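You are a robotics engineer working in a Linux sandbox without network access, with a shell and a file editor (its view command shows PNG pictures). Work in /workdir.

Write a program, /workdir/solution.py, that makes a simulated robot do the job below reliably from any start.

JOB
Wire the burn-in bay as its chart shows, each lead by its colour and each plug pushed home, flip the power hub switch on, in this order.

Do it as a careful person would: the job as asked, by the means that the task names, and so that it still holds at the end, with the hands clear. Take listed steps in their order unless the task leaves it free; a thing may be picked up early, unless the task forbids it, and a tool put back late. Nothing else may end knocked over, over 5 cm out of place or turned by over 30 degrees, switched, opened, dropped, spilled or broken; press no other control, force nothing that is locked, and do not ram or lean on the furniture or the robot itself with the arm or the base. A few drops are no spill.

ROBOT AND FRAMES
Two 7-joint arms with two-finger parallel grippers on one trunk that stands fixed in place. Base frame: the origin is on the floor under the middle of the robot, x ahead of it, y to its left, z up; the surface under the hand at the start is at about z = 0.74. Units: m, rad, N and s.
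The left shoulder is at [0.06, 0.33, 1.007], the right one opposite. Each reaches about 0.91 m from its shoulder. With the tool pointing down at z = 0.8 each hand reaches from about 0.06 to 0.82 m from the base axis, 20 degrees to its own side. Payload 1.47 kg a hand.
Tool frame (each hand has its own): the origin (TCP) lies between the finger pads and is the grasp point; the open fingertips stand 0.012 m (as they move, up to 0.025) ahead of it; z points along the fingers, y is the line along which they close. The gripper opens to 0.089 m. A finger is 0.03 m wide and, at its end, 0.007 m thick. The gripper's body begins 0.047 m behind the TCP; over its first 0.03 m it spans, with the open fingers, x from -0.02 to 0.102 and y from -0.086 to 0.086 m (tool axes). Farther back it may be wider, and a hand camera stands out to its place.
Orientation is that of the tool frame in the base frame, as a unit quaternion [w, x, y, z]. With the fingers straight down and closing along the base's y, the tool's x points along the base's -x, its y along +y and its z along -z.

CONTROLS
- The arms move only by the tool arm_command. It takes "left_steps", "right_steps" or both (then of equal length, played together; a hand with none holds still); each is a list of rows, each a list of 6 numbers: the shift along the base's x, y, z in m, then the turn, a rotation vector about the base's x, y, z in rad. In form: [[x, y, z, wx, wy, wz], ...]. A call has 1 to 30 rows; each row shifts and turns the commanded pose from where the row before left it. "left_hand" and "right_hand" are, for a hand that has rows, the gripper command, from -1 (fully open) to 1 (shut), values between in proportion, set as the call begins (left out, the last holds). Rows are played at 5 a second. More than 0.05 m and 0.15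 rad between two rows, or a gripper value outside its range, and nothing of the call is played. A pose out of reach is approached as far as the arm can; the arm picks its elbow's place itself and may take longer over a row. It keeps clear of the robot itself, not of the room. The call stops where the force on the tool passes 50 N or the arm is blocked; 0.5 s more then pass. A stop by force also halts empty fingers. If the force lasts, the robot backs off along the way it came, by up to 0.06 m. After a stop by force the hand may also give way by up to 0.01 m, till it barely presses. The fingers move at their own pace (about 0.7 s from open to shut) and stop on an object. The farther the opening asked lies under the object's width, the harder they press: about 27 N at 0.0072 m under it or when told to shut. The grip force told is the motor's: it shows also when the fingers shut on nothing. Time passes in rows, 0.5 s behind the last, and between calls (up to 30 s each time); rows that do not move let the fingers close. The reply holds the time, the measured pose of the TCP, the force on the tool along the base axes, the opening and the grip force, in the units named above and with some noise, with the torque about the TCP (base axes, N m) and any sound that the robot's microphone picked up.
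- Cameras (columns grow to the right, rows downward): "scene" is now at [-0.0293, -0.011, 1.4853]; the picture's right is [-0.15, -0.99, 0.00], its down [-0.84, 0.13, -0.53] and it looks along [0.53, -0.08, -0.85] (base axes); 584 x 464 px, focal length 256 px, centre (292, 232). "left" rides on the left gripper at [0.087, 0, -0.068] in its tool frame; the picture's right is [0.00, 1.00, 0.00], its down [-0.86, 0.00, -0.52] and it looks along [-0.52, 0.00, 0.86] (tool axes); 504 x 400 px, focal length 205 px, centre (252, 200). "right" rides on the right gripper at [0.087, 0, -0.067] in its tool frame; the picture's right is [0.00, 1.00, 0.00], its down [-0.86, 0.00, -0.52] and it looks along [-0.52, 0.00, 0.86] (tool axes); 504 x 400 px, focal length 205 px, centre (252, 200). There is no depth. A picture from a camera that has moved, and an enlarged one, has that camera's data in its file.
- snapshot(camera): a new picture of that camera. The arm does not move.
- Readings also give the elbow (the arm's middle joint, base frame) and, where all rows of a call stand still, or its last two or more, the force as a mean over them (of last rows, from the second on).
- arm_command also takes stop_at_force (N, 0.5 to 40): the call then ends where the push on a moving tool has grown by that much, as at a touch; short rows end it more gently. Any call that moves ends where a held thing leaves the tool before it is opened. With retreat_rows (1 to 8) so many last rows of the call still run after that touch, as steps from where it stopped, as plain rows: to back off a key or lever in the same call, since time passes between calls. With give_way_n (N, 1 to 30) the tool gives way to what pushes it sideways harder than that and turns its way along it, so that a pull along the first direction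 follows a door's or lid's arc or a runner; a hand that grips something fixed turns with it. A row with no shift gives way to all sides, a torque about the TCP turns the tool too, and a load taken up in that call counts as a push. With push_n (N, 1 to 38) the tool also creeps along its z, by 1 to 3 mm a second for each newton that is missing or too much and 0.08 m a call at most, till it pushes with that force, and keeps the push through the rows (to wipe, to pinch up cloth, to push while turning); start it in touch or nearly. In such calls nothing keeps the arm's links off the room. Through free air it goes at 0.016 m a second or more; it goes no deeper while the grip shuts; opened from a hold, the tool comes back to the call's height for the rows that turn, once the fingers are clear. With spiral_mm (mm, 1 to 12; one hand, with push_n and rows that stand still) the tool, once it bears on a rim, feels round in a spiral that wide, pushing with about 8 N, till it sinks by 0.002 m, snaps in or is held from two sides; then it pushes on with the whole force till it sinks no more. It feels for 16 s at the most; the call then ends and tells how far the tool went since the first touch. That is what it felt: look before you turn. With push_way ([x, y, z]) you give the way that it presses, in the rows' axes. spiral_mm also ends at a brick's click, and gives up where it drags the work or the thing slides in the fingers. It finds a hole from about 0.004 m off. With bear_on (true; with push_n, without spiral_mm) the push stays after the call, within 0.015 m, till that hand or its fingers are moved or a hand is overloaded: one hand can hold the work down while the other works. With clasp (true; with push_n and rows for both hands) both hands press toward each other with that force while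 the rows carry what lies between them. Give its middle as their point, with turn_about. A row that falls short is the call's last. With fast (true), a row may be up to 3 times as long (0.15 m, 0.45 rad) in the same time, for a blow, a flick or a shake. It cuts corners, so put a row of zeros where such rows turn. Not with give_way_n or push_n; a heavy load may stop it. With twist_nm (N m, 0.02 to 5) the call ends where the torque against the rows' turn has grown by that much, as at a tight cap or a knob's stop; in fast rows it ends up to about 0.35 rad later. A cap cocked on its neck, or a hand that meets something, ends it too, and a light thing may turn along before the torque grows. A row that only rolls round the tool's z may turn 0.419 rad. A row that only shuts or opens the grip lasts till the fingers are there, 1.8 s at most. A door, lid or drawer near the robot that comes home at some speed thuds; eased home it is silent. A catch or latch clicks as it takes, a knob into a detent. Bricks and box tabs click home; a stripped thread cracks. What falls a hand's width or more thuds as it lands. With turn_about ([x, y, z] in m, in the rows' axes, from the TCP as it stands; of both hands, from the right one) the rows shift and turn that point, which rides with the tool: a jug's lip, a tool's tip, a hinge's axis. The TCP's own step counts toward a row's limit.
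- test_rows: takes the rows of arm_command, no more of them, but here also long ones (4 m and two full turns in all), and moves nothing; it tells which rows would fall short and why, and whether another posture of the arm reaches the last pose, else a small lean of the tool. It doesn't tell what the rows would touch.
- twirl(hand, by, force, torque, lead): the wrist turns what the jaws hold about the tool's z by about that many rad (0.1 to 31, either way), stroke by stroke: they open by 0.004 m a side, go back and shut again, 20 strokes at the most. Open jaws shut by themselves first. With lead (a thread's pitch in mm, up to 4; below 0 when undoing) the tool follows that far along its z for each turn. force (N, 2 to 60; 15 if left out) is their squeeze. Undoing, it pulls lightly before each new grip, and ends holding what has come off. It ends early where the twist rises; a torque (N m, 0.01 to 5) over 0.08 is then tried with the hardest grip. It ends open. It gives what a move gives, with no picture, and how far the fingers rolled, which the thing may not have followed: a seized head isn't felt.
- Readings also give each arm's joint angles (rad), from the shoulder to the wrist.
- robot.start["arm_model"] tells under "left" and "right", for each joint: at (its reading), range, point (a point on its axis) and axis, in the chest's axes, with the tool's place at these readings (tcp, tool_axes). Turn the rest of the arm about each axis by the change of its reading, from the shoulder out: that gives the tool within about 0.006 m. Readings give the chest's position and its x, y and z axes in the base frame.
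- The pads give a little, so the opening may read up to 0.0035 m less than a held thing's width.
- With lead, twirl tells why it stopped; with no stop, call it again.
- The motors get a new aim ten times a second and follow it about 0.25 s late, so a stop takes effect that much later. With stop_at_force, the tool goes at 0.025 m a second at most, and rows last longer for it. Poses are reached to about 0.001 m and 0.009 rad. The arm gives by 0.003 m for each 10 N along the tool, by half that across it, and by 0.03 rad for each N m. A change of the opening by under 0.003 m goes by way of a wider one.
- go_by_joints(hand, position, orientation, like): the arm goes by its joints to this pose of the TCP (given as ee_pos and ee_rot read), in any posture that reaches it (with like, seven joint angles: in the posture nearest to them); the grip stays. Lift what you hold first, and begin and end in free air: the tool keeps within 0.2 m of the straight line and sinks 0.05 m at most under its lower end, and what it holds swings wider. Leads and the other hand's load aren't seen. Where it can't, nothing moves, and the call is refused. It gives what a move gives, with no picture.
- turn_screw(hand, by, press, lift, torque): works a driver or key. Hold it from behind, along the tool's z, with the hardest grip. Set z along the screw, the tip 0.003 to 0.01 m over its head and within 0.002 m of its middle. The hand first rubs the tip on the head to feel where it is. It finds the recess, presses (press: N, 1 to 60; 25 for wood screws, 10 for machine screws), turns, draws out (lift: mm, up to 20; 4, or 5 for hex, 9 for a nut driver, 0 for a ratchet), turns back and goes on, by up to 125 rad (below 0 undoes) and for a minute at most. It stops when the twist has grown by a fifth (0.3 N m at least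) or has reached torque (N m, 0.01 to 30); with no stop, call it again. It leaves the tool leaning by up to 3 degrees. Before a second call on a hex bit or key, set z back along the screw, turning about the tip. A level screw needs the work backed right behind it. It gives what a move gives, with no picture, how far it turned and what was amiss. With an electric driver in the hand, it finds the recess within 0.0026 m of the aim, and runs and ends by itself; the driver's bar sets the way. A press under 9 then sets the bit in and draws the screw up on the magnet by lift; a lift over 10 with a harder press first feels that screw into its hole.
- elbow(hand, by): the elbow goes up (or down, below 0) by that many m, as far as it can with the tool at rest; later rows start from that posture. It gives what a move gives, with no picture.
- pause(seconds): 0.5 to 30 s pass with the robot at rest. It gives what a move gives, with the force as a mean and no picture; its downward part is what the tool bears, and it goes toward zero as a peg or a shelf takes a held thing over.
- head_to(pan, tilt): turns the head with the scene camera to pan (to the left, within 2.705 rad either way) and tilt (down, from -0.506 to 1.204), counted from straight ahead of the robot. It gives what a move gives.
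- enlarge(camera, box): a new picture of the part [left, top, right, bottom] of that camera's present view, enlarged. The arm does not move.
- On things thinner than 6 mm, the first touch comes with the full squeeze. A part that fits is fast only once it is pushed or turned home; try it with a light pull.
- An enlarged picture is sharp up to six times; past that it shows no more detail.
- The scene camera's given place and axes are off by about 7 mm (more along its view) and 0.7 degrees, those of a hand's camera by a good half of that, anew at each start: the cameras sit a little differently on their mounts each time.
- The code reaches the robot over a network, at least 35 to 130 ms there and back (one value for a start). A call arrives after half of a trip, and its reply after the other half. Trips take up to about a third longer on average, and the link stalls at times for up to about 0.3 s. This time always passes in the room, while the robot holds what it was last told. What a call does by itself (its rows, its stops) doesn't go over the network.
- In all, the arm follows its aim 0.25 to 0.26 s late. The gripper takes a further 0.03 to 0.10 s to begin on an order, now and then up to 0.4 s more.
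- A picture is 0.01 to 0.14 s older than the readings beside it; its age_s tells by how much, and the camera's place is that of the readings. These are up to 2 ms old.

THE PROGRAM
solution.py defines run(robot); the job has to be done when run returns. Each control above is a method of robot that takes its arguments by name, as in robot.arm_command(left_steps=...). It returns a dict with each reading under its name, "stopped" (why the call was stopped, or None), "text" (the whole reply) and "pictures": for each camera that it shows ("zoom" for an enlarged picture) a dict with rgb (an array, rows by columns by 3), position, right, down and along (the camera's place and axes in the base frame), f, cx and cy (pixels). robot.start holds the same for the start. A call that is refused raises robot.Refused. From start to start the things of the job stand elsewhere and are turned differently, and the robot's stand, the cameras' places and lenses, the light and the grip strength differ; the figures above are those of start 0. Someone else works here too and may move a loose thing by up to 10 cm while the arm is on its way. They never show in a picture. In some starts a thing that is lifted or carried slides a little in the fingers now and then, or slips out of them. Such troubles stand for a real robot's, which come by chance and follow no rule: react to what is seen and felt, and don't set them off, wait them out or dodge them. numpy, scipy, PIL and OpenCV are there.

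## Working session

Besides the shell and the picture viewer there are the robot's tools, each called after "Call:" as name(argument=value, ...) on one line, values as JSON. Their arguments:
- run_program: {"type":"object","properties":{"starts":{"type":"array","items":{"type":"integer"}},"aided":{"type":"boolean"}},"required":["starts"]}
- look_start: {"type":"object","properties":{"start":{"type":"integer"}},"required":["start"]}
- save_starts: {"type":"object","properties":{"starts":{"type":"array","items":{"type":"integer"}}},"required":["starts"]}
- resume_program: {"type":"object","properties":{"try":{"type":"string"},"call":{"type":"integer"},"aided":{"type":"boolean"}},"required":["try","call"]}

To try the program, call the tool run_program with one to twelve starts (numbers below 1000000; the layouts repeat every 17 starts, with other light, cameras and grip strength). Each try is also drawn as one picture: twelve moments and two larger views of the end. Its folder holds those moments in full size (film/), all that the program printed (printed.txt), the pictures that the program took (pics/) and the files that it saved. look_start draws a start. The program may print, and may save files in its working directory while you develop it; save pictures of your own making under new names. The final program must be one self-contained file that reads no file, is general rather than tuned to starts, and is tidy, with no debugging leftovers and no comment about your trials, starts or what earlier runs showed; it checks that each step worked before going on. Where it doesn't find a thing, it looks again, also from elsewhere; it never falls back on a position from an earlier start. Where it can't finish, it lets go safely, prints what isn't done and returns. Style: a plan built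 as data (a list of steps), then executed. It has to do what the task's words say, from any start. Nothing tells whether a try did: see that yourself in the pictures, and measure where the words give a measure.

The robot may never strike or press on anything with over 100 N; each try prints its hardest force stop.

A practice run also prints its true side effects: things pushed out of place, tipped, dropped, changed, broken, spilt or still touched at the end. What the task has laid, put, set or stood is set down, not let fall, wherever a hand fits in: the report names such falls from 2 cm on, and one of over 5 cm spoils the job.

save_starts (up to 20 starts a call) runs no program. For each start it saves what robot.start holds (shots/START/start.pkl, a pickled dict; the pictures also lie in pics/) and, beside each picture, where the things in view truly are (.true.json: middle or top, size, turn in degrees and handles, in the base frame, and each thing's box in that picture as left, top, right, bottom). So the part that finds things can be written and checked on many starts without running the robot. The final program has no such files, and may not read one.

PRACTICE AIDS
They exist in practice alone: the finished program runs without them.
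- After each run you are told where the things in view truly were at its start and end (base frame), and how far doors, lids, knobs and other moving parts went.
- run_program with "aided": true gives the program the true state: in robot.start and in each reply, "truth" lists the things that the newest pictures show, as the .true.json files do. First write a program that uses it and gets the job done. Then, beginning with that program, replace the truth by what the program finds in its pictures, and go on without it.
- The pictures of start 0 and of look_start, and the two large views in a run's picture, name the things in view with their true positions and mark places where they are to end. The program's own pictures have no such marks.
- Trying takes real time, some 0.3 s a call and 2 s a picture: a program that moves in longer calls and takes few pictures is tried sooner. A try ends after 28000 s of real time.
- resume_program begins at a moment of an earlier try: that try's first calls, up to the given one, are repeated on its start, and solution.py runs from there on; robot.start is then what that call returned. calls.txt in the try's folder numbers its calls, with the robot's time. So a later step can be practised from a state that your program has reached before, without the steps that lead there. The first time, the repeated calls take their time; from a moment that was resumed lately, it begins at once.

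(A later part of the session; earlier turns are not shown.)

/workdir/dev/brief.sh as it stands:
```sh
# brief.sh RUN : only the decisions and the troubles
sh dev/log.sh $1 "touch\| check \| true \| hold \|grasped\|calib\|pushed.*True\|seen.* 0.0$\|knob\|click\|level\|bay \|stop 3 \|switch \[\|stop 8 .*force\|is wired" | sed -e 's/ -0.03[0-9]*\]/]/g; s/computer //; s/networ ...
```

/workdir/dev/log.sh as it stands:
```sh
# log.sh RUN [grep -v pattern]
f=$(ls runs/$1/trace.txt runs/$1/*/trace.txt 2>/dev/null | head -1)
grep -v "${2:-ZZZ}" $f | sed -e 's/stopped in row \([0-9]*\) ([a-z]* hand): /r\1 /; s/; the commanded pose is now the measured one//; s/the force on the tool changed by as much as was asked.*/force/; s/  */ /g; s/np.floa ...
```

Call:
run_program(starts=[0,3,4,5,6,7,8,9,12,14,15,16], aided=true)

```text
start 0: the program ran to its end; ended at 566 s after 288 calls; force stops 0; side effects: none; picture: runs/017_start0/film.png
truly, at the start (base frame, m): purple usb lead middle [0.465, -0.007, 0.742]; purple plug middle [0.48, -0.102, 0.744], turned -159.0 degrees; purple plug middle [0.517, -0.088, 0.744], turned -159.0 degrees; yellow network lead middle [0.414, 0.165, 0.743]; yellow plug middle [0.327, 0.085, 0.746], turned 142.0 degrees; yellow plug middle [0.359, 0.061, 0.746], turned 142.0 degrees; green network lead middle [0.479, -0.382, 0.743]; green plug middle [0.434, -0.241, 0.746], turned 10.0 degrees; green plug middle [0.473, -0.234, 0.746], turned 10.0 degrees; red power lead middle [0.227, 0.099, 0.742]; red plug middle [0.243, -0.036, 0.746], turned -165.0 degrees; red plug middle [0.282, -0.025, 0.746], turned -165.0 degrees; orange power lead middle [0.294, -0.233, 0.743]; orange plug middle [0.269, -0.12, 0.746],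 turned 3.0 degrees; orange plug middle [0.309, -0.118, 0.746], turned 3.0 degrees; power hub switch middle [0.597, -0.172, 0.813], slid to 0.0 (shut 0.0, open 0.016)
truly, at the end (base frame, m): purple usb lead middle [0.446, 0.185, 0.763]; purple plug middle [0.53, 0.212, 0.778], turned -89.0 degrees; purple plug middle [0.53, 0.151, 0.779], turned -90.0 degrees; yellow network lead middle [0.419, 0.07, 0.761]; yellow plug middle [0.532, 0.022, 0.778], turned -90.0 degrees; yellow plug middle [0.532, 0.114, 0.778], turned -90.0 degrees; green network lead middle [0.402, -0.186, 0.755]; green plug middle [0.532, -0.05, 0.778], turned -89.0 degrees; green plug middle [0.532, -0.314, 0.778], turned -91.0 degrees; red power lead middle [0.406, -0.031, 0.76]; red plug middle [0.531, -0.142, 0.778], turned -90.0 degrees; red plug middle [0.53, 0.077, 0.779], turned -90.0 degrees; orange power lead middle [0.434, -0.286, 0.763]; orange plug middle [0.531, -0.351, 0.778], turned -90.0 degrees; orange plug middle [0.531, -0.218, 0.778], turned -90.0 degrees; power hub switch middle [0.597, -0.188, 0.813], slid to 0.016 (shut 0.0, open 0.016)
truly, parts that move: power hub switch slides from 0 (shut) to 16 (open) mm: 0 at the start, 0 to 16 on the way, 16 at the end
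The bay is wired and the power hub is on.

start 3: the program ran to its end; ended at 711 s after 365 calls; force stops 0; side effects: none; picture: runs/017_start3/film.png
truly, at the start (base frame, m): purple usb lead middle [0.463, 0.024, 0.742]; purple plug middle [0.46, -0.072, 0.744], turned -170.0 degrees; purple plug middle [0.499, -0.065, 0.744], turned -170.0 degrees; yellow network lead middle [0.348, 0.09, 0.745]; yellow plug middle [0.356, -0.028, 0.746], turned -160.0 degrees; yellow plug middle [0.426, -0.008, 0.746], turned -151.0 degrees; green network lead middle [0.414, -0.397, 0.742]; green plug middle [0.44, -0.261, 0.746], turned -2.0 degrees; green plug middle [0.48, -0.263, 0.746], turned -2.0 degrees; red power lead middle [0.338, 0.077, 0.744]; red plug middle [0.241, -0.02, 0.746], turned 145.0 degrees; red plug middle [0.279, -0.046, 0.746], turned 148.0 degrees; orange power lead middle [0.274, -0.31, 0.743]; orange plug middle [0.304, -0.197, 0.746], turned -25.0 degrees; orange plug middle [0.34, -0.214, 0.746], turned -25.0 degrees; power hub switch middle [0.597, -0.172, 0.813], slid to 0.0 (shut 0.0, open 0.016)
truly, at the end (base frame, m): purple usb lead middle [0.438, 0.185, 0.764]; purple plug middle [0.53, 0.151, 0.779], turned -90.0 degrees; purple plug middle [0.53, 0.212, 0.778], turned -90.0 degrees; yellow network lead middle [0.425, 0.04, 0.761]; yellow plug middle [0.532, 0.022, 0.777], turned -90.0 degrees; yellow plug middle [0.532, 0.114, 0.778], turned -90.0 degrees; green network lead middle [0.403, -0.176, 0.755]; green plug middle [0.532, -0.05, 0.778], turned -90.0 degrees; green plug middle [0.532, -0.314, 0.778], turned -90.0 degrees; red power lead middle [0.427, -0.028, 0.764]; red plug middle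 [0.531, 0.077, 0.778], turned -90.0 degrees; red plug middle [0.53, -0.142, 0.779], turned -91.0 degrees; orange power lead middle [0.431, -0.284, 0.763]; orange plug middle [0.53, -0.351, 0.778], turned -90.0 degrees; orange plug middle [0.531, -0.218, 0.779], turned -90.0 degrees; power hub switch middle [0.597, -0.188, 0.813], slid to 0.016 (shut 0.0, open 0.016)
truly, parts that move: power hub switch slides from 0 (shut) to 16 (open) mm: 0 at the start, 0 to 16 on the way, 16 at the end
The bay is wired and the power hub is on.

start 4: the program ran to its end; ended at 780 s after 403 calls; force stops 0; side effects: none; picture: runs/017_start4/film.png
truly, at the start (base frame, m): purple usb lead middle [0.513, 0.146, 0.743]; purple plug middle [0.471, 0.066, 0.744], turned 153.0 degrees; purple plug middle [0.507, 0.048, 0.744], turned 153.0 degrees; yellow network lead middle [0.397, 0.099, 0.743]; yellow plug middle [0.35, -0.009, 0.746], turned 167.0 degrees; yellow plug middle [0.389, -0.019, 0.746], turned 167.0 degrees; green network lead middle [0.409, -0.234, 0.743]; green plug middle [0.421, -0.1, 0.746], turned 11.0 degrees; green plug middle [0.46, -0.092, 0.746], turned 12.0 degrees; red power lead middle [0.237, 0.072, 0.743]; red plug middle [0.242, -0.063, 0.746], turned -170.0 degrees; red plug middle [0.281, -0.056, 0.746], turned -170.0 degrees; orange power lead middle [0.406, -0.328, 0.743]; orange plug middle [0.402, -0.212, 0.746], turned -8.0 degrees; orange plug middle [0.442, -0.218, 0.746], turned -8.0 degrees; power hub switch middle [0.597, -0.172, 0.813], slid to 0.0 (shut 0.0, open 0.016)
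truly, at the end (base frame, m): purple usb lead middle [0.442, 0.165, 0.763]; purple plug middle [0.53, 0.151, 0.778], turned -90.0 degrees; purple plug middle [0.53, 0.212, 0.778], turned -90.0 degrees; yellow network lead middle [0.419, 0.069, 0.76]; yellow plug middle [0.532, 0.022, 0.778], turned -90.0 degrees; yellow plug middle [0.532, 0.114, 0.778], turned -90.0 degrees; green network lead middle [0.407, -0.164, 0.756]; green plug middle [0.532, -0.05, 0.778], turned -89.0 degrees; green plug middle [0.532, -0.314, 0.778], turned -90.0 degrees; red power lead middle [0.407, -0.031, 0.76]; red plug middle [0.53, -0.142, 0.779], turned -90.0 degrees; red plug middle [0.531, 0.077, 0.778], turned -90.0 degrees; orange power lead middle [0.434, -0.286, 0.763]; orange plug middle [0.53, -0.351, 0.779], turned -90.0 degrees; orange plug middle [0.531, -0.218, 0.779], turned -90.0 degrees; power hub switch middle [0.597, -0.188, 0.813], slid to 0.016 (shut 0.0, open 0.016)
truly, parts that move: power hub switch slides from 0 (shut) to 16 (open) mm: 0 at the start, 0 to 16 on the way, 16 at the end
The bay is wired and the power hub is on.

start 5: the program ran to its end; ended at 641 s after 311 calls; force stops 0; side effects: none; picture: runs/017_start5/film.png
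truly, at the start (base frame, m): purple usb lead middle [0.545, -0.058, 0.742]; purple plug middle [0.51, -0.148, 0.744], turned 170.0 degrees; purple plug middle [0.549, -0.154, 0.744], turned 170.0 degrees; yellow network lead middle [0.434, 0.061, 0.743]; yellow plug middle [0.365, -0.035, 0.746], turned 154.0 degrees; yellow plug middle [0.401, -0.053, 0.746], turned 154.0 degrees; green network lead middle [0.467, -0.361, 0.743]; green plug middle [0.505, -0.218, 0.746], turned -23.0 degrees; green plug middle [0.542, -0.234, 0.746], turned -23.0 degrees; red power lead middle [0.326, 0.021, 0.743]; red plug middle [0.305, -0.113, 0.746], turned 180.0 degrees; red plug middle [0.345, -0.113, 0.746], turned 180.0 degrees; orange power lead middle [0.366, -0.326, 0.743]; orange plug middle [0.302, -0.229, 0.746], turned 24.0 degrees; orange plug middle [0.338, -0.213, 0.746], turned 24.0 degrees; power hub switch middle [0.647, -0.222, 0.813], slid to 0.0 (shut 0.0, open 0.016)
truly, at the end (base frame, m): purple usb lead middle [0.489, 0.131, 0.762]; purple plug middle [0.58, 0.101, 0.778], turned -90.0 degrees; purple plug middle [0.581, 0.162, 0.778], turned -90.0 degrees; yellow network lead middle [0.469, 0.018, 0.76]; yellow plug middle [0.582, -0.028, 0.778], turned -90.0 degrees; yellow plug middle [0.582, 0.064, 0.778], turned -90.0 degrees; green network lead middle [0.452, -0.234, 0.756]; green plug middle [0.582, -0.1, 0.778], turned -90.0 degrees; green plug middle [0.582, -0.364, 0.778], turned -90.0 degrees; red power lead middle [0.457, -0.081, 0.76]; red plug middle [0.581, -0.192, 0.778], turned -90.0 degrees; red plug middle [0.581, 0.027, 0.778], turned -90.0 degrees; orange power lead middle [0.47, -0.336, 0.761]; orange plug middle [0.581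, -0.268, 0.779], turned -90.0 degrees; orange plug middle [0.581, -0.401, 0.778], turned -90.0 degrees; power hub switch middle [0.647, -0.238, 0.813], slid to 0.016 (shut 0.0, open 0.016)
truly, parts that move: power hub switch slides from 0 (shut) to 16 (open) mm: 0 at the start, 0 to 16 on the way, 16 at the end
The bay is wired and the power hub is on.

start 6: the program ran to its end; ended at 636 s after 312 calls; force stops 0; side effects: none; picture: runs/017_start6/film.png
truly, at the start (base frame, m): purple usb lead middle [0.47, 0.026, 0.742]; purple plug middle [0.447, -0.068, 0.744], turned 178.0 degrees; purple plug middle [0.487, -0.069, 0.744], turned 178.0 degrees; yellow network lead middle [0.354, 0.07, 0.743]; yellow plug middle [0.339, -0.05, 0.746], turned -177.0 degrees; yellow plug middle [0.381, -0.042, 0.746], turned 178.0 degrees; green network lead middle [0.469, -0.385, 0.743]; green plug middle [0.44, -0.24, 0.746], turned 4.0 degrees; green plug middle [0.48, -0.237, 0.746], turned 4.0 degrees; red power lead middle [0.352, 0.134, 0.744]; red plug middle [0.255, 0.038, 0.746], turned 143.0 degrees; red plug middle [0.288, 0.015, 0.746], turned 147.0 degrees; orange power lead middle [0.325, -0.246, 0.743]; orange plug middle [0.302, -0.132, 0.746], turned 2.0 degrees; orange plug middle [0.342, -0.131, 0.746], turned 2.0 degrees; power hub switch middle [0.597, -0.222, 0.813], slid to 0.0 (shut 0.0, open 0.016)
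truly, at the end (base frame, m): purple usb lead middle [0.438, 0.132, 0.763]; purple plug middle [0.53, 0.101, 0.778], turned -90.0 degrees; purple plug middle [0.53, 0.162, 0.778], turned -90.0 degrees; yellow network lead middle [0.419, 0.019, 0.76]; yellow plug middle [0.532, -0.028, 0.778], turned -90.0 degrees; yellow plug middle [0.532, 0.064, 0.778], turned -90.0 degrees; green network lead middle [0.445, -0.271, 0.766]; green plug middle [0.532, -0.101, 0.778], turned -88.0 degrees; green plug middle [0.532, -0.364, 0.778], turned -90.0 degrees; red power lead middle [0.406, -0.083, 0.759]; red plug middle [0.531, -0.192, 0.778], turned -91.0 degrees; red plug middle [0.531, 0.027, 0.778], turned -90.0 degrees; orange power lead middle [0.432, -0.344, 0.773]; orange plug middle [0.531, -0.401, 0.778], turned -90.0 degrees; orange plug middle [0.531, -0.268, 0.778], turned 91.0 degrees; power hub switch middle [0.597, -0.238, 0.813], slid to 0.016 (shut 0.0, open 0.016)
truly, parts that move: power hub switch slides from 0 (shut) to 16 (open) mm: 0 at the start, 0 to 16 on the way, 16 at the end
The bay is wired and the power hub is on.

start 7: the program ran to its end; ended at 762 s after 387 calls; force stops 0; side effects: none; picture: runs/017_start7/film.png
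truly, at the start (base frame, m): purple usb lead middle [0.489, -0.002, 0.743]; purple plug middle [0.487, -0.082, 0.744], turned 168.0 degrees; purple plug middle [0.527, -0.091, 0.744], turned 168.0 degrees; yellow network lead middle [0.439, 0.066, 0.743]; yellow plug middle [0.41, -0.048, 0.746], turned 175.0 degrees; yellow plug middle [0.45, -0.051, 0.746], turned 175.0 degrees; green network lead middle [0.425, -0.313, 0.743]; green plug middle [0.494, -0.182, 0.746], turned -35.0 degrees; green plug middle [0.526, -0.206, 0.746], turned -35.0 degrees; red power lead middle [0.307, 0.096, 0.743]; red plug middle [0.254, -0.029, 0.746], turned 165.0 degrees; red plug middle [0.293, -0.039, 0.746], turned 165.0 degrees; orange power lead middle [0.262, -0.296, 0.743]; orange plug middle [0.296, -0.186, 0.746], turned -27.0 degrees; orange plug middle [0.332, -0.204, 0.746], turned -27.0 degrees; power hub switch middle [0.597, -0.172, 0.813], slid to 0.0 (shut 0.0, open 0.016)
truly, at the end (base frame, m): purple usb lead middle [0.455, 0.183, 0.763]; purple plug middle [0.531, 0.212, 0.778], turned -90.0 degrees; purple plug middle [0.53, 0.151, 0.779], turned -90.0 degrees; yellow network lead middle [0.431, 0.105, 0.761]; yellow plug middle [0.532, 0.022, 0.779], turned -91.0 degrees; yellow plug middle [0.532, 0.114, 0.778], turned -90.0 degrees; green network lead middle [0.402, -0.184, 0.76]; green plug middle [0.532, -0.314, 0.778], turned 89.0 degrees; green plug middle [0.532, -0.05, 0.778], turned 91.0 degrees; red power lead middle [0.406, -0.031, 0.76]; red plug middle [0.531, -0.142, 0.779], turned -90.0 degrees; red plug middle [0.531, 0.077, 0.778], turned -90.0 degrees; orange power lead middle [0.434, -0.286, 0.762]; orange plug middle [0.53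, -0.351, 0.779], turned -90.0 degrees; orange plug middle [0.531, -0.218, 0.779], turned -90.0 degrees; power hub switch middle [0.597, -0.188, 0.813], slid to 0.016 (shut 0.0, open 0.016)
truly, parts that move: power hub switch slides from 0 (shut) to 16 (open) mm: 0 at the start, 0 to 16 on the way, 16 at the end
The bay is wired and the power hub is on.

start 8: the program ran to its end; ended at 698 s after 346 calls; force stops 0; side effects: none; picture: runs/017_start8/film.png
truly, at the start (base frame, m): purple usb lead middle [0.582, 0.124, 0.742]; purple plug middle [0.521, 0.049, 0.744], turned 153.0 degrees; purple plug middle [0.556, 0.031, 0.744], turned 153.0 degrees; yellow network lead middle [0.505, 0.021, 0.743]; yellow plug middle [0.549, -0.054, 0.746], turned 178.0 degrees; yellow plug middle [0.589, -0.056, 0.746], turned 178.0 degrees; green network lead middle [0.605, -0.302, 0.742]; green plug middle [0.571, -0.168, 0.746], turned 23.0 degrees; green plug middle [0.608, -0.152, 0.746], turned 23.0 degrees; red power lead middle [0.374, 0.113, 0.743]; red plug middle [0.345, -0.02, 0.746], turned 177.0 degrees; red plug middle [0.385, -0.023, 0.746], turned 177.0 degrees; orange power lead middle [0.418, -0.224, 0.743]; orange plug middle [0.36, -0.123, 0.746], turned 20.0 degrees; orange plug middle [0.397, -0.109, 0.746], turned 20.0 degrees; power hub switch middle [0.697, -0.172, 0.813], slid to 0.0 (shut 0.0, open 0.016)
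truly, at the end (base frame, m): purple usb lead middle [0.608, 0.189, 0.765]; purple plug middle [0.63, 0.151, 0.779], turned -90.0 degrees; purple plug middle [0.63, 0.212, 0.779], turned -90.0 degrees; yellow network lead middle [0.533, 0.029, 0.761]; yellow plug middle [0.632, 0.022, 0.779], turned -90.0 degrees; yellow plug middle [0.632, 0.114, 0.778], turned -90.0 degrees; green network lead middle [0.503, -0.191, 0.755]; green plug middle [0.633, -0.05, 0.778], turned -90.0 degrees; green plug middle [0.632, -0.314, 0.778], turned -90.0 degrees; red power lead middle [0.507, -0.031, 0.759]; red plug middle [0.631, -0.142, 0.779], turned -90.0 degrees; red plug middle [0.631, 0.077, 0.778], turned -90.0 degrees; orange power lead middle [0.532, -0.295, 0.776]; orange plug middle [0.63, -0.351, 0.779], turned -90.0 degrees; orange plug middle [0.63, -0.218, 0.777], turned -74.0 degrees; power hub switch middle [0.697, -0.188, 0.813], slid to 0.016 (shut 0.0, open 0.016)
truly, parts that move: power hub switch slides from 0 (shut) to 16 (open) mm: 0 at the start, 0 to 16 on the way, 16 at the end
The bay is wired and the power hub is on.

start 9: the program ran to its end; ended at 732 s after 369 calls; force stops 0; side effects: none; picture: runs/017_start9/film.png
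truly, at the start (base frame, m): purple usb lead middle [0.529, 0.117, 0.742]; purple plug middle [0.542, 0.022, 0.744], turned -160.0 degrees; purple plug middle [0.58, 0.035, 0.744], turned -160.0 degrees; yellow network lead middle [0.387, 0.002, 0.743]; yellow plug middle [0.377, -0.115, 0.746], turned -175.0 degrees; yellow plug middle [0.417, -0.113, 0.746], turned -175.0 degrees; green network lead middle [0.562, -0.213, 0.743]; green plug middle [0.575, -0.066, 0.746], turned -13.0 degrees; green plug middle [0.614, -0.074, 0.746], turned -13.0 degrees; red power lead middle [0.347, 0.13, 0.743]; red plug middle [0.33, -0.004, 0.746], turned -179.0 degrees; red plug middle [0.37, -0.004, 0.746], turned -179.0 degrees; orange power lead middle [0.408, -0.316, 0.743]; orange plug middle [0.348, -0.216, 0.746], turned 21.0 degrees; orange plug middle [0.386, -0.202, 0.746], turned 21.0 degrees; power hub switch middle [0.697, -0.222, 0.813], slid to 0.0 (shut 0.0, open 0.016)
truly, at the end (base frame, m): purple usb lead middle [0.538, 0.132, 0.765]; purple plug middle [0.63, 0.101, 0.778], turned -90.0 degrees; purple plug middle [0.63, 0.162, 0.779], turned -90.0 degrees; yellow network lead middle [0.518, 0.022, 0.76]; yellow plug middle [0.632, -0.027, 0.778], turned -91.0 degrees; yellow plug middle [0.632, 0.064, 0.778], turned -90.0 degrees; green network lead middle [0.532, -0.234, 0.76]; green plug middle [0.632, -0.1, 0.778], turned 90.0 degrees; green plug middle [0.632, -0.364, 0.778], turned 89.0 degrees; red power lead middle [0.52, -0.092, 0.761]; red plug middle [0.631, 0.027, 0.778], turned -90.0 degrees; red plug middle [0.631, -0.192, 0.778], turned -90.0 degrees; orange power lead middle [0.52, -0.336, 0.761]; orange plug middle [0.631,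 -0.268, 0.778], turned -90.0 degrees; orange plug middle [0.631, -0.401, 0.779], turned -90.0 degrees; power hub switch middle [0.697, -0.238, 0.813], slid to 0.016 (shut 0.0, open 0.016)
truly, parts that move: power hub switch slides from 0 (shut) to 16 (open) mm: 0 at the start, 0 to 16 on the way, 16 at the end
The bay is wired and the power hub is on.

start 12: the program ran to its end; ended at 702 s after 344 calls; force stops 0; side effects: none; picture: runs/017_start12/film.png
truly, at the start (base frame, m): purple usb lead middle [0.532, 0.099, 0.742]; purple plug middle [0.468, 0.027, 0.745], turned 150.0 degrees; purple plug middle [0.503, 0.007, 0.744], turned 150.0 degrees; yellow network lead middle [0.426, 0.037, 0.743]; yellow plug middle [0.449, -0.063, 0.746], turned 177.0 degrees; yellow plug middle [0.489, -0.065, 0.746], turned 177.0 degrees; green network lead middle [0.557, -0.367, 0.742]; green plug middle [0.538, -0.231, 0.746], turned 19.0 degrees; green plug middle [0.576, -0.218, 0.746], turned 19.0 degrees; red power lead middle [0.275, 0.161, 0.742]; red plug middle [0.295, 0.027, 0.746], turned -163.0 degrees; red plug middle [0.333, 0.038, 0.746], turned -163.0 degrees; orange power lead middle [0.378, -0.167, 0.743]; orange plug middle [0.296, -0.085, 0.746], turned 35.0 degrees; orange plug middle [0.329, -0.062, 0.746], turned 35.0 degrees; power hub switch middle [0.647, -0.172, 0.813], slid to 0.0 (shut 0.0, open 0.016)
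truly, at the end (base frame, m): purple usb lead middle [0.501, 0.21, 0.762]; purple plug middle [0.58, 0.151, 0.779], turned -90.0 degrees; purple plug middle [0.58, 0.212, 0.779], turned -90.0 degrees; yellow network lead middle [0.477, 0.039, 0.761]; yellow plug middle [0.582, 0.022, 0.778], turned -90.0 degrees; yellow plug middle [0.582, 0.114, 0.778], turned -90.0 degrees; green network lead middle [0.456, -0.2, 0.76]; green plug middle [0.582, -0.314, 0.778], turned 89.0 degrees; green plug middle [0.582, -0.05, 0.778], turned 90.0 degrees; red power lead middle [0.457, -0.032, 0.76]; red plug middle [0.581, -0.142, 0.779], turned -90.0 degrees; red plug middle [0.58, 0.077, 0.779], turned -91.0 degrees; orange power lead middle [0.471, -0.288, 0.761]; orange plug middle [0.581, -0.218, 0.779], turned -90.0 degrees; orange plug middle [0.58, -0.351, 0.779], turned -90.0 degrees; power hub switch middle [0.647, -0.188, 0.813], slid to 0.016 (shut 0.0, open 0.016)
truly, parts that move: power hub switch slides from 0 (shut) to 16 (open) mm: 0 at the start, 0 to 16 on the way, 16 at the end
The bay is wired and the power hub is on.

start 14: the program ran to its end; ended at 658 s after 321 calls; force stops 0; side effects: none; picture: runs/017_start14/film.png
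truly, at the start (base frame, m): purple usb lead middle [0.505, 0.095, 0.742]; purple plug middle [0.491, -0.001, 0.744], turned -177.0 degrees; purple plug middle [0.531, 0.002, 0.744], turned -177.0 degrees; yellow network lead middle [0.409, 0.08, 0.743]; yellow plug middle [0.411, -0.037, 0.746], turned -169.0 degrees; yellow plug middle [0.451, -0.03, 0.746], turned -169.0 degrees; green network lead middle [0.384, -0.327, 0.742]; green plug middle [0.364, -0.179, 0.746], turned -20.0 degrees; green plug middle [0.401, -0.193, 0.746], turned -20.0 degrees; red power lead middle [0.255, 0.157, 0.743]; red plug middle [0.232, 0.023, 0.746], turned 179.0 degrees; red plug middle [0.272, 0.022, 0.746], turned 179.0 degrees; orange power lead middle [0.329, -0.374, 0.743]; orange plug middle [0.281, -0.268, 0.746], turned 14.0 degrees; orange plug middle [0.32, -0.258, 0.746], turned 14.0 degrees; power hub switch middle [0.597, -0.172, 0.813], slid to 0.0 (shut 0.0, open 0.016)
truly, at the end (base frame, m): purple usb lead middle [0.446, 0.185, 0.763]; purple plug middle [0.53, 0.212, 0.778], turned -90.0 degrees; purple plug middle [0.53, 0.151, 0.778], turned -90.0 degrees; yellow network lead middle [0.419, 0.069, 0.761]; yellow plug middle [0.532, 0.022, 0.778], turned -90.0 degrees; yellow plug middle [0.532, 0.114, 0.778], turned -90.0 degrees; green network lead middle [0.404, -0.196, 0.756]; green plug middle [0.532, -0.05, 0.778], turned -89.0 degrees; green plug middle [0.532, -0.314, 0.778], turned -90.0 degrees; red power lead middle [0.406, -0.03, 0.76]; red plug middle [0.531, -0.142, 0.779], turned -91.0 degrees; red plug middle [0.53, 0.077, 0.779], turned -90.0 degrees; orange power lead middle [0.431, -0.282, 0.764]; orange plug middle [0.531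, -0.351, 0.778], turned -90.0 degrees; orange plug middle [0.529, -0.218, 0.779], turned -90.0 degrees; power hub switch middle [0.597, -0.188, 0.813], slid to 0.016 (shut 0.0, open 0.016)
truly, parts that move: power hub switch slides from 0 (shut) to 16 (open) mm: 0 at the start, 0 to 16 on the way, 16 at the end
The bay is wired and the power hub is on.

start 15: the program ran to its end; ended at 695 s after 348 calls; force stops 0; side effects: none; picture: runs/017_start15/film.png
truly, at the start (base frame, m): purple usb lead middle [0.517, 0.179, 0.742]; purple plug middle [0.472, 0.103, 0.744], turned 146.0 degrees; purple plug middle [0.505, 0.08, 0.744], turned 146.0 degrees; yellow network lead middle [0.433, 0.089, 0.743]; yellow plug middle [0.385, -0.009, 0.746], turned 147.0 degrees; yellow plug middle [0.418, -0.031, 0.746], turned 147.0 degrees; green network lead middle [0.504, -0.369, 0.743]; green plug middle [0.491, -0.244, 0.746], turned 33.0 degrees; green plug middle [0.524, -0.223, 0.746], turned 33.0 degrees; red power lead middle [0.278, 0.19, 0.743]; red plug middle [0.254, 0.056, 0.746], turned 178.0 degrees; red plug middle [0.294, 0.055, 0.746], turned 178.0 degrees; orange power lead middle [0.296, -0.192, 0.743]; orange plug middle [0.256, -0.083, 0.746], turned 10.0 degrees; orange plug middle [0.296, -0.076, 0.746], turned 10.0 degrees; power hub switch middle [0.597, -0.172, 0.813], slid to 0.0 (shut 0.0, open 0.016)
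truly, at the end (base frame, m): purple usb lead middle [0.441, 0.167, 0.764]; purple plug middle [0.53, 0.151, 0.779], turned -90.0 degrees; purple plug middle [0.53, 0.212, 0.779], turned -92.0 degrees; yellow network lead middle [0.422, 0.049, 0.761]; yellow plug middle [0.532, 0.022, 0.778], turned -90.0 degrees; yellow plug middle [0.532, 0.114, 0.778], turned -90.0 degrees; green network lead middle [0.407, -0.161, 0.755]; green plug middle [0.532, -0.05, 0.778], turned -90.0 degrees; green plug middle [0.532, -0.314, 0.778], turned -90.0 degrees; red power lead middle [0.407, -0.031, 0.76]; red plug middle [0.53, -0.142, 0.779], turned -90.0 degrees; red plug middle [0.53, 0.077, 0.779], turned -90.0 degrees; orange power lead middle [0.434, -0.286, 0.763]; orange plug middle [0.53, -0.351, 0.779], turned -90.0 degrees; orange plug middle [0.531, -0.218, 0.779], turned -90.0 degrees; power hub switch middle [0.597, -0.188, 0.813], slid to 0.016 (shut 0.0, open 0.016)
truly, parts that move: power hub switch slides from 0 (shut) to 16 (open) mm: 0 at the start, 0 to 16 on the way, 16 at the end
The bay is wired and the power hub is on.

start 16: the program ran to its end; ended at 626 s after 306 calls; force stops 0; side effects: none; picture: runs/017_start16/film.png
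truly, at the start (base frame, m): purple usb lead middle [0.574, 0.098, 0.742]; purple plug middle [0.544, 0.019, 0.744], turned 150.0 degrees; purple plug middle [0.579, -0.001, 0.744], turned 150.0 degrees; yellow network lead middle [0.38, 0.022, 0.743]; yellow plug middle [0.369, -0.096, 0.746], turned -176.0 degrees; yellow plug middle [0.409, -0.092, 0.746], turned -176.0 degrees; green network lead middle [0.406, -0.246, 0.743]; green plug middle [0.464, -0.11, 0.746], turned -31.0 degrees; green plug middle [0.498, -0.131, 0.746], turned -31.0 degrees; red power lead middle [0.267, 0.087, 0.741]; red plug middle [0.29, -0.047, 0.746], turned -162.0 degrees; red plug middle [0.328, -0.034, 0.746], turned -162.0 degrees; orange power lead middle [0.33, -0.301, 0.744]; orange plug middle [0.302, -0.188, 0.746], turned 5.0 degrees; orange plug middle [0.341, -0.185, 0.746], turned 2.0 degrees; power hub switch middle [0.647, -0.222, 0.813], slid to 0.0 (shut 0.0, open 0.016)
truly, at the end (base frame, m): purple usb lead middle [0.493, 0.109, 0.763]; purple plug middle [0.58, 0.101, 0.779], turned -90.0 degrees; purple plug middle [0.58, 0.162, 0.779], turned -90.0 degrees; yellow network lead middle [0.469, 0.019, 0.761]; yellow plug middle [0.582, -0.028, 0.778], turned -90.0 degrees; yellow plug middle [0.582, 0.064, 0.778], turned -90.0 degrees; green network lead middle [0.452, -0.233, 0.756]; green plug middle [0.582, -0.1, 0.778], turned -90.0 degrees; green plug middle [0.582, -0.364, 0.778], turned -90.0 degrees; red power lead middle [0.457, -0.081, 0.76]; red plug middle [0.581, -0.192, 0.779], turned -90.0 degrees; red plug middle [0.581, 0.027, 0.779], turned -90.0 degrees; orange power lead middle [0.47, -0.336, 0.761]; orange plug middle [0.581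, -0.268, 0.779], turned -89.0 degrees; orange plug middle [0.581, -0.401, 0.778], turned -90.0 degrees; power hub switch middle [0.647, -0.238, 0.813], slid to 0.016 (shut 0.0, open 0.016)
truly, parts that move: power hub switch slides from 0 (shut) to 16 (open) mm: 0 at the start, 0 to 16 on the way, 16 at the end
The bay is wired and the power hub is on.
```

```bash
cd /workdir; for s in 0 3 4 5 6 7; do echo "== $s"; sh dev/brief.sh 017_start$s | grep -v "spare\|pinch 0.00[23]" | cut -c1-170; done
```

```text
== 0
49 purple 2 [-0.057 0.064] -65.0 dock USB left 0
71 purple 3 [-0.124 0.278] -100.0 black USB left 0
93 yellow 3 [-0.189 0.235] -125.0 black NET left 0
115 yellow 5 [-0.224 0.237] -100.0 switch 1 left 0
137 green 3 [-0.072 -0.043] 99.9 white NET right 0
159 green 4 [-0.11 -0.051] 94.9 switch 3 right 0
181 red 4 [-0.259 0.141] -75.0 black 12 V left 0
203 red 1 [-0.304 0.124] -100.0 hub A right 0
225 orange 3 [-0.275 0.073] 89.9 white 12 V right 0
248 orange 4 [-0.228 -0.039] 124.9 hub C right 0
== 3
49 purple 2 [-0.043 0.1] -79.9 dock USB left 0
71 purple 1 [-0.103 0.22] -64.9 black USB left 0
93 yellow 4 [-0.118 0.176] -49.9 black NET left 0
115 yellow 2 [-0.18 0.134] -69.9 switch 1 left 0
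137 green 3 [-0.062 -0.073] 85.0 white NET right 0
159 green 1 [-0.102 -0.071] 85.0 switch 3 right 0
181 red 3 [-0.31 0.146] -119.9 black 12 V left 0
203 red 2 [-0.268 0.124] -119.9 hub A left 0
225 orange 4 [-0.209 0.015] 65.0 white 12 V right 0
228 seen [0.335 -0.167 0.746] 61.8541 [0.018 0.029 0. ] 0.046
228 tow 0.094 False [-0.262 -0.067] 50.241 right [-0.26 -0.16] 50.241
246 orange 3 [-0.215 -0.077] 60.0 white 12 V right 0
269 orange 3 [-0.186 -0.049] 75.0 hub C right 0
272 seen [0.358 -0.23 0.746] 72.4875 [0.018 0.029 0. ] 0.003
272 tow 0.09 False [-0.183 -0.139] -58.1 right [-0.26 -0.16] -58.1659
291 orange 5 [-0.312 -0.089] 145.0 hub C right 0
291 tow 0.054 True [-0.266 -0.124] -41.6 right [-0.24 -0.1] -64.1422
308 orange 3 [-0.262 -0.06] 135.0 hub C right 1
308 tow 0.054 True [-0.22 -0.101] -42.093 right [-0.24 -0.07] -64.593
325 orange 4 [-0.263 -0.025] 130.0 hub C right 0
== 4
49 purple 2 [-0.078 0.234] -114.9 dock USB left 0
49 tow 0.186 False [-0.031 0.385] -7.0 left [-0.24 0.44] -7.0339
66 purple 3 [-0.144 0.322] -69.9 dock USB left 0
69 tow 0.054 True [-0.164 0.376] -67.5 left [-0.12 0.38] -67.5676
87 purple 3 [-0.098 0.325] -69.9 dock USB left 0
109 purple 1 [-0.143 0.275] -84.9 black USB left 0
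131 yellow 2 [-0.151 0.16] -74.9 black NET left 0
153 yellow 2 [-0.189 0.156] -74.9 switch 1 left 0
175 green 2 [-0.084 0.099] 100.0 white NET right 0
197 green 1 [-0.151 0.011] 70.0 switch 3 right 0
200 tow 0.054 True [-0.175 -0.041] 47.1 right [-0.22 -0.04] 47.1268
218 green 1 [-0.194 0.015] 80.0 switch 3 right 0
240 red 2 [-0.26 0.11] -79.9 black 12 V left 0
262 red 1 [-0.304 0.1] -99.9 hub A right 0
263 ELBOW go_by_joints [-0.037 -0.361 1.289] [0.243 -0.061 0.93 ]
284 orange 4 [-0.099 -0.024] 80.0 white 12 V right 0
287 seen [0.444 -0.204 0.746] 81.9171 [0.023 0.026 0. ] 0.07
287 tow 0.106 False [-0.111 -0.133] 88.6 right [-0.2 -0.22] 88.6395
305 orange 4 [-0.172 -0.115] 75.0 white 12 V right 0
311 stop 5 r5 force
313 stop 4.0 r2 the held thing left the tool; the commanded pose is now the
314 stop 5.0 r1 force
319 orange 4 [-0.174 -0.087] 65.0 white 12 V right 0
322 tow 0.062 True [-0.204 -0.146] 56.9 right [-0.16 -0.16] 56.9281
336 stop 4 r1 force
341 orange 4 [-0.124 -0.103] 60.0 white 12 V right 0
363 orange 6 [-0.147 -0.074] 105.0 hub C right 0
== 5
49 purple 3 [-0.047 0.062] -99.8 dock USB left 0
71 purple 1 [-0.115 0.203] -69.8 black USB left 0
93 yellow 2 [-0.209 0.187] -84.8 black NET left 0
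96 tow 0.086 True [-0.208 0.277] -99.2 left [-0.2 0.29] -76.7116
114 yellow 2 [-0.171 0.204] -79.8 black NET left 0
136 yellow 2 [-0.227 0.183] -89.8 switch 1 right 0
159 green 3 [-0.046 0.006] 65.1 white NET right 0
181 green 5 [-0.113 -0.058] 60.1 switch 3 right 0
204 red 2 [-0.248 0.105] -94.8 black 12 V left 0
226 red 1 [-0.288 0.106] -94.8 hub A right 0
248 orange 3 [-0.261 0.031] 115.1 white 12 V right 0
271 orange 3 [-0.285 -0.01] 110.1 hub C right 0
== 6
52 purple 4 [-0.056 0.148] -90.0 dock USB left 0
74 purple 1 [-0.117 0.258] -65.0 black USB left 0
96 yellow 2 [-0.162 0.181] -80.0 black NET left 0
118 yellow 3 [-0.198 0.171] -70.0 switch 1 right 0
140 green 2 [-0.062 0.002] 89.9 white NET right 0
162 green 4 [-0.105 -0.048] 89.9 switch 3 right 0
184 red 3 [-0.261 0.239] -105.0 black 12 V left 0
187 tow 0.054 True [-0.246 0.296] -105.9 left [-0.24 0.23] -105.9696
205 red 2 [-0.255 0.174] -105.0 black 12 V left 0
227 red 2 [-0.325 0.226] -115.0 hub A left 0
247 TEXT left hand out of reach, approached as far as the arm can: row 2 (row 2: the arm is stretched; short by 0.024 m and 0.0 rad)
249 orange 2 [-0.241 0.111] 89.9 white 12 V right 0
272 orange 6 [-0.189 0.099] 109.9 hub C right 0
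== 7
49 purple 3 [-0.058 0.084] -100.0 dock USB left 0
71 purple 5 [-0.087 0.255] -120.0 black USB left 0
93 yellow 3 [-0.173 0.232] -110.0 black NET left 0
96 tow 0.054 True [-0.154 0.287] -109.6 left [-0.1 0.29] -109.6158
114 yellow 3 [-0.118 0.231] -110.0 black NET left 0
130 pushed [-4.572 -2.303 0.088] False
133 again [1.428 -2.403 0.488] True
139 yellow 3 [-0.189 0.234] -90.0 switch 1 left 0
161 green 2 [-0.04 0.007] 49.9 white NET right 0
161 tow 0.054 True [-0.043 -0.061] -127.7 right [-0.12 -0.01] -127.7059
178 green 3 [-0.084 0.035] 49.9 white NET right 0
178 tow 0.054 True [-0.084 -0.027] 34.4 right [-0.14 0.05] 34.4293
195 green 4 [-0.076 0.07] 29.9 white NET right 0
198 tow 0.138 True [-0.18 -0.019] 61.4 right [-0.18 -0.07] 61.4193
216 green 3 [-0.095 0.039] 54.9 white NET right 0
240 green 1 [-0.085 0.072] 39.9 switch 3 right 1
240 tow 0.054 True [-0.13 0.036] 36.087 right [-0.14 0.08] 36.087
257 green 1 [-0.091 0.116] 39.9 switch 3 right 0
279 red 2 [-0.255 0.128] -105.0 black 12 V left 0
301 red 1 [-0.288 0.145] -95.0 hub A right 0
323 orange 4 [-0.241 0.011] 49.9 white 12 V right 0
346 orange 5 [-0.195 -0.022] 109.9 hub C right 0
```

```bash
cd /workdir && for s in 8 9 12 14 15 16; do echo "== $s"; sh dev/brief.sh 017_start$s | grep -v "spare\|pinch 0.00[23]" | cut -c1-170; done; grep check runs/017_start8/trace.txt
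```

```text
== 8
49 purple 3 [-0.093 0.199] -114.9 dock USB left 0
71 purple 2 [-0.129 0.217] -114.9 black USB left 0
93 yellow 6 [-0.054 0.114] -89.9 black NET left 0
115 yellow 5 [-0.122 0.143] -109.9 switch 1 left 0
137 green 2 [-0.075 0.021] 110.0 white NET right 0
137 tow 0.254 False [-0.022 -0.216] 57.5 right [-0.28 -0.25] 57.5416
154 green 4 [-0.093 -0.066] 45.0 white NET right 0
176 green 1 [-0.121 -0.081] 35.0 switch 3 right 0
198 red 2 [-0.273 0.141] -79.9 black 12 V left 0
201 tow 0.082 True [-0.28 0.227] -93.8 left [-0.24 0.23] -93.8128
219 red 2 [-0.239 0.145] -84.9 black 12 V left 0
241 red 1 [-0.306 0.135] -99.9 hub A right 0
263 orange 3 [-0.289 0.069] 110.0 white 12 V right 0
285 orange 5 [-0.244 0.076] 120.0 hub C right 0
322 stop 18 r8 force
== 9
49 purple 2 [-0.06 0.252] -69.9 dock USB left 0
71 purple 1 [-0.109 0.261] -59.9 black USB left 0
93 yellow 2 [-0.224 0.105] -79.9 black NET left 0
115 yellow 2 [-0.268 0.116] -94.9 switch 1 right 0
137 green 2 [-0.065 0.176] 75.0 white NET right 0
137 tow 0.102 True [-0.05 0.064] 82.225 right [-0.14 0.05] 82.225
154 green 5 [-0.08 0.166] 70.0 white NET right 0
157 tow 0.062 True [-0.102 0.104] 74.387 right [-0.14 0.14] 74.387
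175 green 3 [-0.102 0.187] 40.0 white NET right 0
178 tow 0.086 True [-0.166 0.124] 53.4 right [-0.16 0.11] 30.9577
196 green 3 [-0.078 0.148] 20.0 white NET right 0
219 green 2 [-0.095 0.162] 70.0 switch 3 right 0
241 red 2 [-0.316 0.211] -94.9 black 12 V left 0
263 red 5 [-0.21 0.149] -109.9 hub A right 0
266 seen [0.436 -0.081 0.746] -108.0948 [0.023 0.026 0. ] 0.089
266 tow 0.11 False [-0.169 0.255] 67.225 right [-0.28 0.38] 67.225
283 TEXT heard: thud
284 red 3 [-0.227 0.215] -54.9 hub A right 0
306 orange 3 [-0.27 0.037] 110.0 white 12 V right 0
328 orange 3 [-0.293 0.003] 115.0 hub C right 0
== 12
49 purple 3 [-0.099 0.176] -120.1 dock USB left 0
71 purple 3 [-0.116 0.307] -95.1 black USB left 0
93 yellow 5 [-0.105 0.104] -90.1 black NET left 0
115 yellow 6 [-0.15 0.123] -95.1 switch 1 left 0
137 green 4 [-0.057 -0.041] 104.8 white NET right 0
137 tow 0.19 False [-0.014 -0.22] 81.2 right [-0.26 -0.13] 81.2387
154 green 4 [-0.113 -0.046] -0.1 white NET right 0
157 tow 0.134 True [-0.23 -0.094] 56.2 right [-0.2 -0.13] 56.2275
175 green 3 [-0.091 -0.069] 9.8 white NET right 0
197 green 2 [-0.122 -0.045] -0.1 switch 3 right 1
197 tow 0.106 True [-0.223 -0.074] 45.7 right [-0.18 -0.07] 45.7232
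209 stop 4 r1 force
214 green 2 [-0.089 -0.014] 19.8 switch 3 right 0
236 red 3 [-0.26 0.205] -70.1 black 12 V left 0
258 red 1 [-0.309 0.167] -105.1 hub A right 0
281 orange 3 [-0.275 0.13] 124.8 white 12 V right 0
303 orange 3 [-0.247 0.01] 99.8 hub C right 0
== 14
52 purple 3 [-0.052 0.165] -85.1 dock USB left 0
74 purple 4 [-0.082 0.312] -85.1 black USB left 0
96 yellow 3 [-0.091 0.137] -80.1 black NET left 0
118 yellow 2 [-0.136 0.163] -60.1 switch 1 left 0
140 green 2 [-0.138 -0.001] 69.8 white NET right 0
162 green 3 [-0.174 -0.021] 79.8 switch 3 right 0
184 red 2 [-0.271 0.188] -75.1 black 12 V left 0
206 red 1 [-0.321 0.178] -110.1 hub A left 0
228 orange 3 [-0.268 -0.074] 99.8 white 12 V right 0
251 orange 4 [-0.213 -0.046] 104.8 hub C right 0
257 stop 5 r5 force
257 orange lead: the fingers came down on something
261 orange 5 [-0.211 -0.049] 119.8 hub C right 1
261 tow 0.122 True [-0.148 -0.158] -68.2 right [-0.14 -0.16] -90.7384
280 orange 6 [-0.132 -0.037] 84.8 hub C right 0
== 15
49 purple 4 [-0.081 0.272] -125.1 dock USB left 0
49 tow 0.214 False [-0.047 0.407] 59.6 left [-0.26 0.44] 59.6686
66 purple 2 [-0.09 0.348] -45.1 dock USB left 0
88 purple 2 [-0.265 0.3] -135.1 black USB left 0
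110 yellow 5 [-0.131 0.141] -120.1 black NET left 0
132 yellow 3 [-0.154 0.18] -90.1 switch 1 left 0
154 green 4 [-0.057 -0.055] 119.8 white NET right 0
154 tow 0.194 False [-0.026 -0.224] 80.2 right [-0.26 -0.16] 80.2455
168 stop 4 r1 force
173 green 4 [-0.11 -0.057] 59.8 white NET right 0
176 tow 0.158 False [-0.242 -0.132] 6.399 right [-0.22 0.08] 6.399
195 green 2 [-0.094 -0.062] 29.8 white NET right 0
217 green 2 [-0.11 0.127] 79.8 switch 3 right 0
239 red 4 [-0.253 0.225] -90.1 black 12 V left 0
261 red 2 [-0.303 0.201] -105.1 hub A left 0
283 orange 3 [-0.291 0.112] 99.8 white 12 V right 0
306 orange 4 [-0.221 -0.038] 119.8 hub C right 0
== 16
49 purple 3 [-0.058 0.237] -119.9 dock USB left 0
49 tow 0.214 False [-0.047 0.377] 66.5 left [-0.28 0.38] 66.5381
66 purple 2 [-0.114 0.3] -49.9 dock USB left 0
88 purple 2 [-0.257 0.243] -144.9 black USB left 0
110 yellow 2 [-0.185 0.124] -84.9 black NET left 0
132 yellow 2 [-0.223 0.122] -84.9 switch 1 right 0
154 green 2 [-0.09 0.109] 60.0 white NET right 0
176 green 1 [-0.127 0.112] 55.0 switch 3 right 0
198 red 6 [-0.262 0.181] -64.9 black 12 V left 0
220 red 1 [-0.309 0.151] -99.9 hub A right 0
242 orange 3 [-0.255 0.055] 80.0 white 12 V right 0
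266 orange 3 [-0.29 0.042] 115.0 hub C right 0
[307 811s] check drive dock USB [ 1.26   0.369 -0.581] -0.2407 0.9714
[308 812s] check black computer USB [ 1.704 -0.105  0.372] -2.0822 0.967
[309 813s] check black computer NET [6.506 0.388 0.997] 0.4907 0.9145
[310 814s] check network switch 1 [-0.47   0.062  0.298] -0.2509 0.9756
[311 815s] check white computer NET [ 0.412 -0.261 -0.493] -0.2748 0.9844
[312 816s] check network switch 3 [ 0.238  0.1   -0.508] -0.1038 0.9889
[313 817s] check black computer 12 V [6.495 0.208 0.466] -0.0 0.9194
[314 818s] check power hub A [-0.238  0.113 -0.156] 0.5464 0.9926
[315 819s] check white computer 12 V [-0.373 -0.001  0.141] 0.6013 0.9685
[316 820s] check power hub C [-1.677  0.296  0.36 ] -0.1159 0.9694
[328 837s] check drive dock USB [ 1.285  0.301 -0.561] -0.2561 0.9716
[329 838s] check black computer USB [ 1.703 -0.157  0.35 ] -2.2246 0.9659
[330 839s] check black computer NET [6.43  0.711 1.047] 1.5237 0.9116
[331 840s] check network switch 1 [-0.477  0.067  0.303] -0.2086 0.9761
[332 841s] check white computer NET [ 0.288 -0.233 -0.489] -0.1855 0.9844
[333 842s] check network switch 3 [ 0.257  0.112 -0.509] -0.0428 0.9889
[334 844s] check black computer 12 V [6.547 0.17  0.458] -0.0777 0.9219
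[335 846s] check power hub A [-0.274  0.125 -0.167] 0.4655 0.9923
[336 846s] check white computer 12 V [-0.361 -0.002  0.132] 0.5421 0.9679
[337 847s] check power hub C [-1.329  0.359  0.347] -0.7434 0.9688
```

```bash
cd /workdir && cat dev/pc.py; sh dev/log.sh 017_start8 spare | sed -n '/285 orange/,$p' | grep -v check | cut -c1-220; python dev/pc.py 017_start8 309 313 316 337
```

```text
# pc.py run call... : montage of the pictures taken at these calls
import sys,glob,cv2,numpy as np
def picmap(run):
    fs=sorted(glob.glob(f'{run}/pics/*.png'),key=lambda f:int(f.split('/')[-1].split('_')[0]))[3:]
    calls=[int(l.split()[0]) for l in open(f'{run}/calls.txt') if l.split()[3] in('enlarge','snapshot')]
    return dict(zip(calls[len(calls)-len(fs):],fs))
if __name__=='__main__':
    ims=[]
    for a in sys.argv[1:]:
        if not a.isdigit(): pm=picmap('/workdir/runs/'+a);continue
        k=max(c for c in pm if c<=int(a));im=cv2.imread(pm[k])
        im=cv2.resize(im,(454,360),interpolation=cv2.INTER_AREA);cv2.putText(im,str(k),(4,18),0,0.6,(0,255,255),2);ims.append(im)
    k=min(4,len(ims))
    while len(ims)%k: ims.append(ims[0]*0)
    cv2.imwrite('/workdir/dev/g.png',np.vstack([np.hstack(ims[i:i+k]) for i in range(0,len(ims),k)]))
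285 orange 5 [-0.244 0.076 -0.032] 120.0 power hub C right 0
288 true orange plug [0.401 -0.106 0.746] 118 90 in hand [17.38 0.544 -114.117]
288 seen [0.402 -0.106 0.746] 118.5537 [0.018 0.029 0. ] 0.0
292 grasped 0.0121 [18.687 0. -22.84 ]
298 true orange plug [0.552 -0.207 0.779] 44 98 in hand [17.075 9.879 -22.086]
298 hold [0.225 -0.326 1.012] [-0.022 -6.229 0. ] 0.9994
300 touch [-9.867 -0.557 -2.325] [0.2557, -0.2983, 1.2325]
301 pushed [-0.567 -0.857 -1.025] True
322 stop 18 r8 force
338 knob 1905.3141 -0.0011
342 TEXT heard: click
342 switch [-0. -0.016 0. ] ['heard: snap', 'heard: click'] [0.0, 3.5, 0.3]
346 knob 1875.8312 0.0142
346 PRINT The bay is wired and the power hub is on.
```

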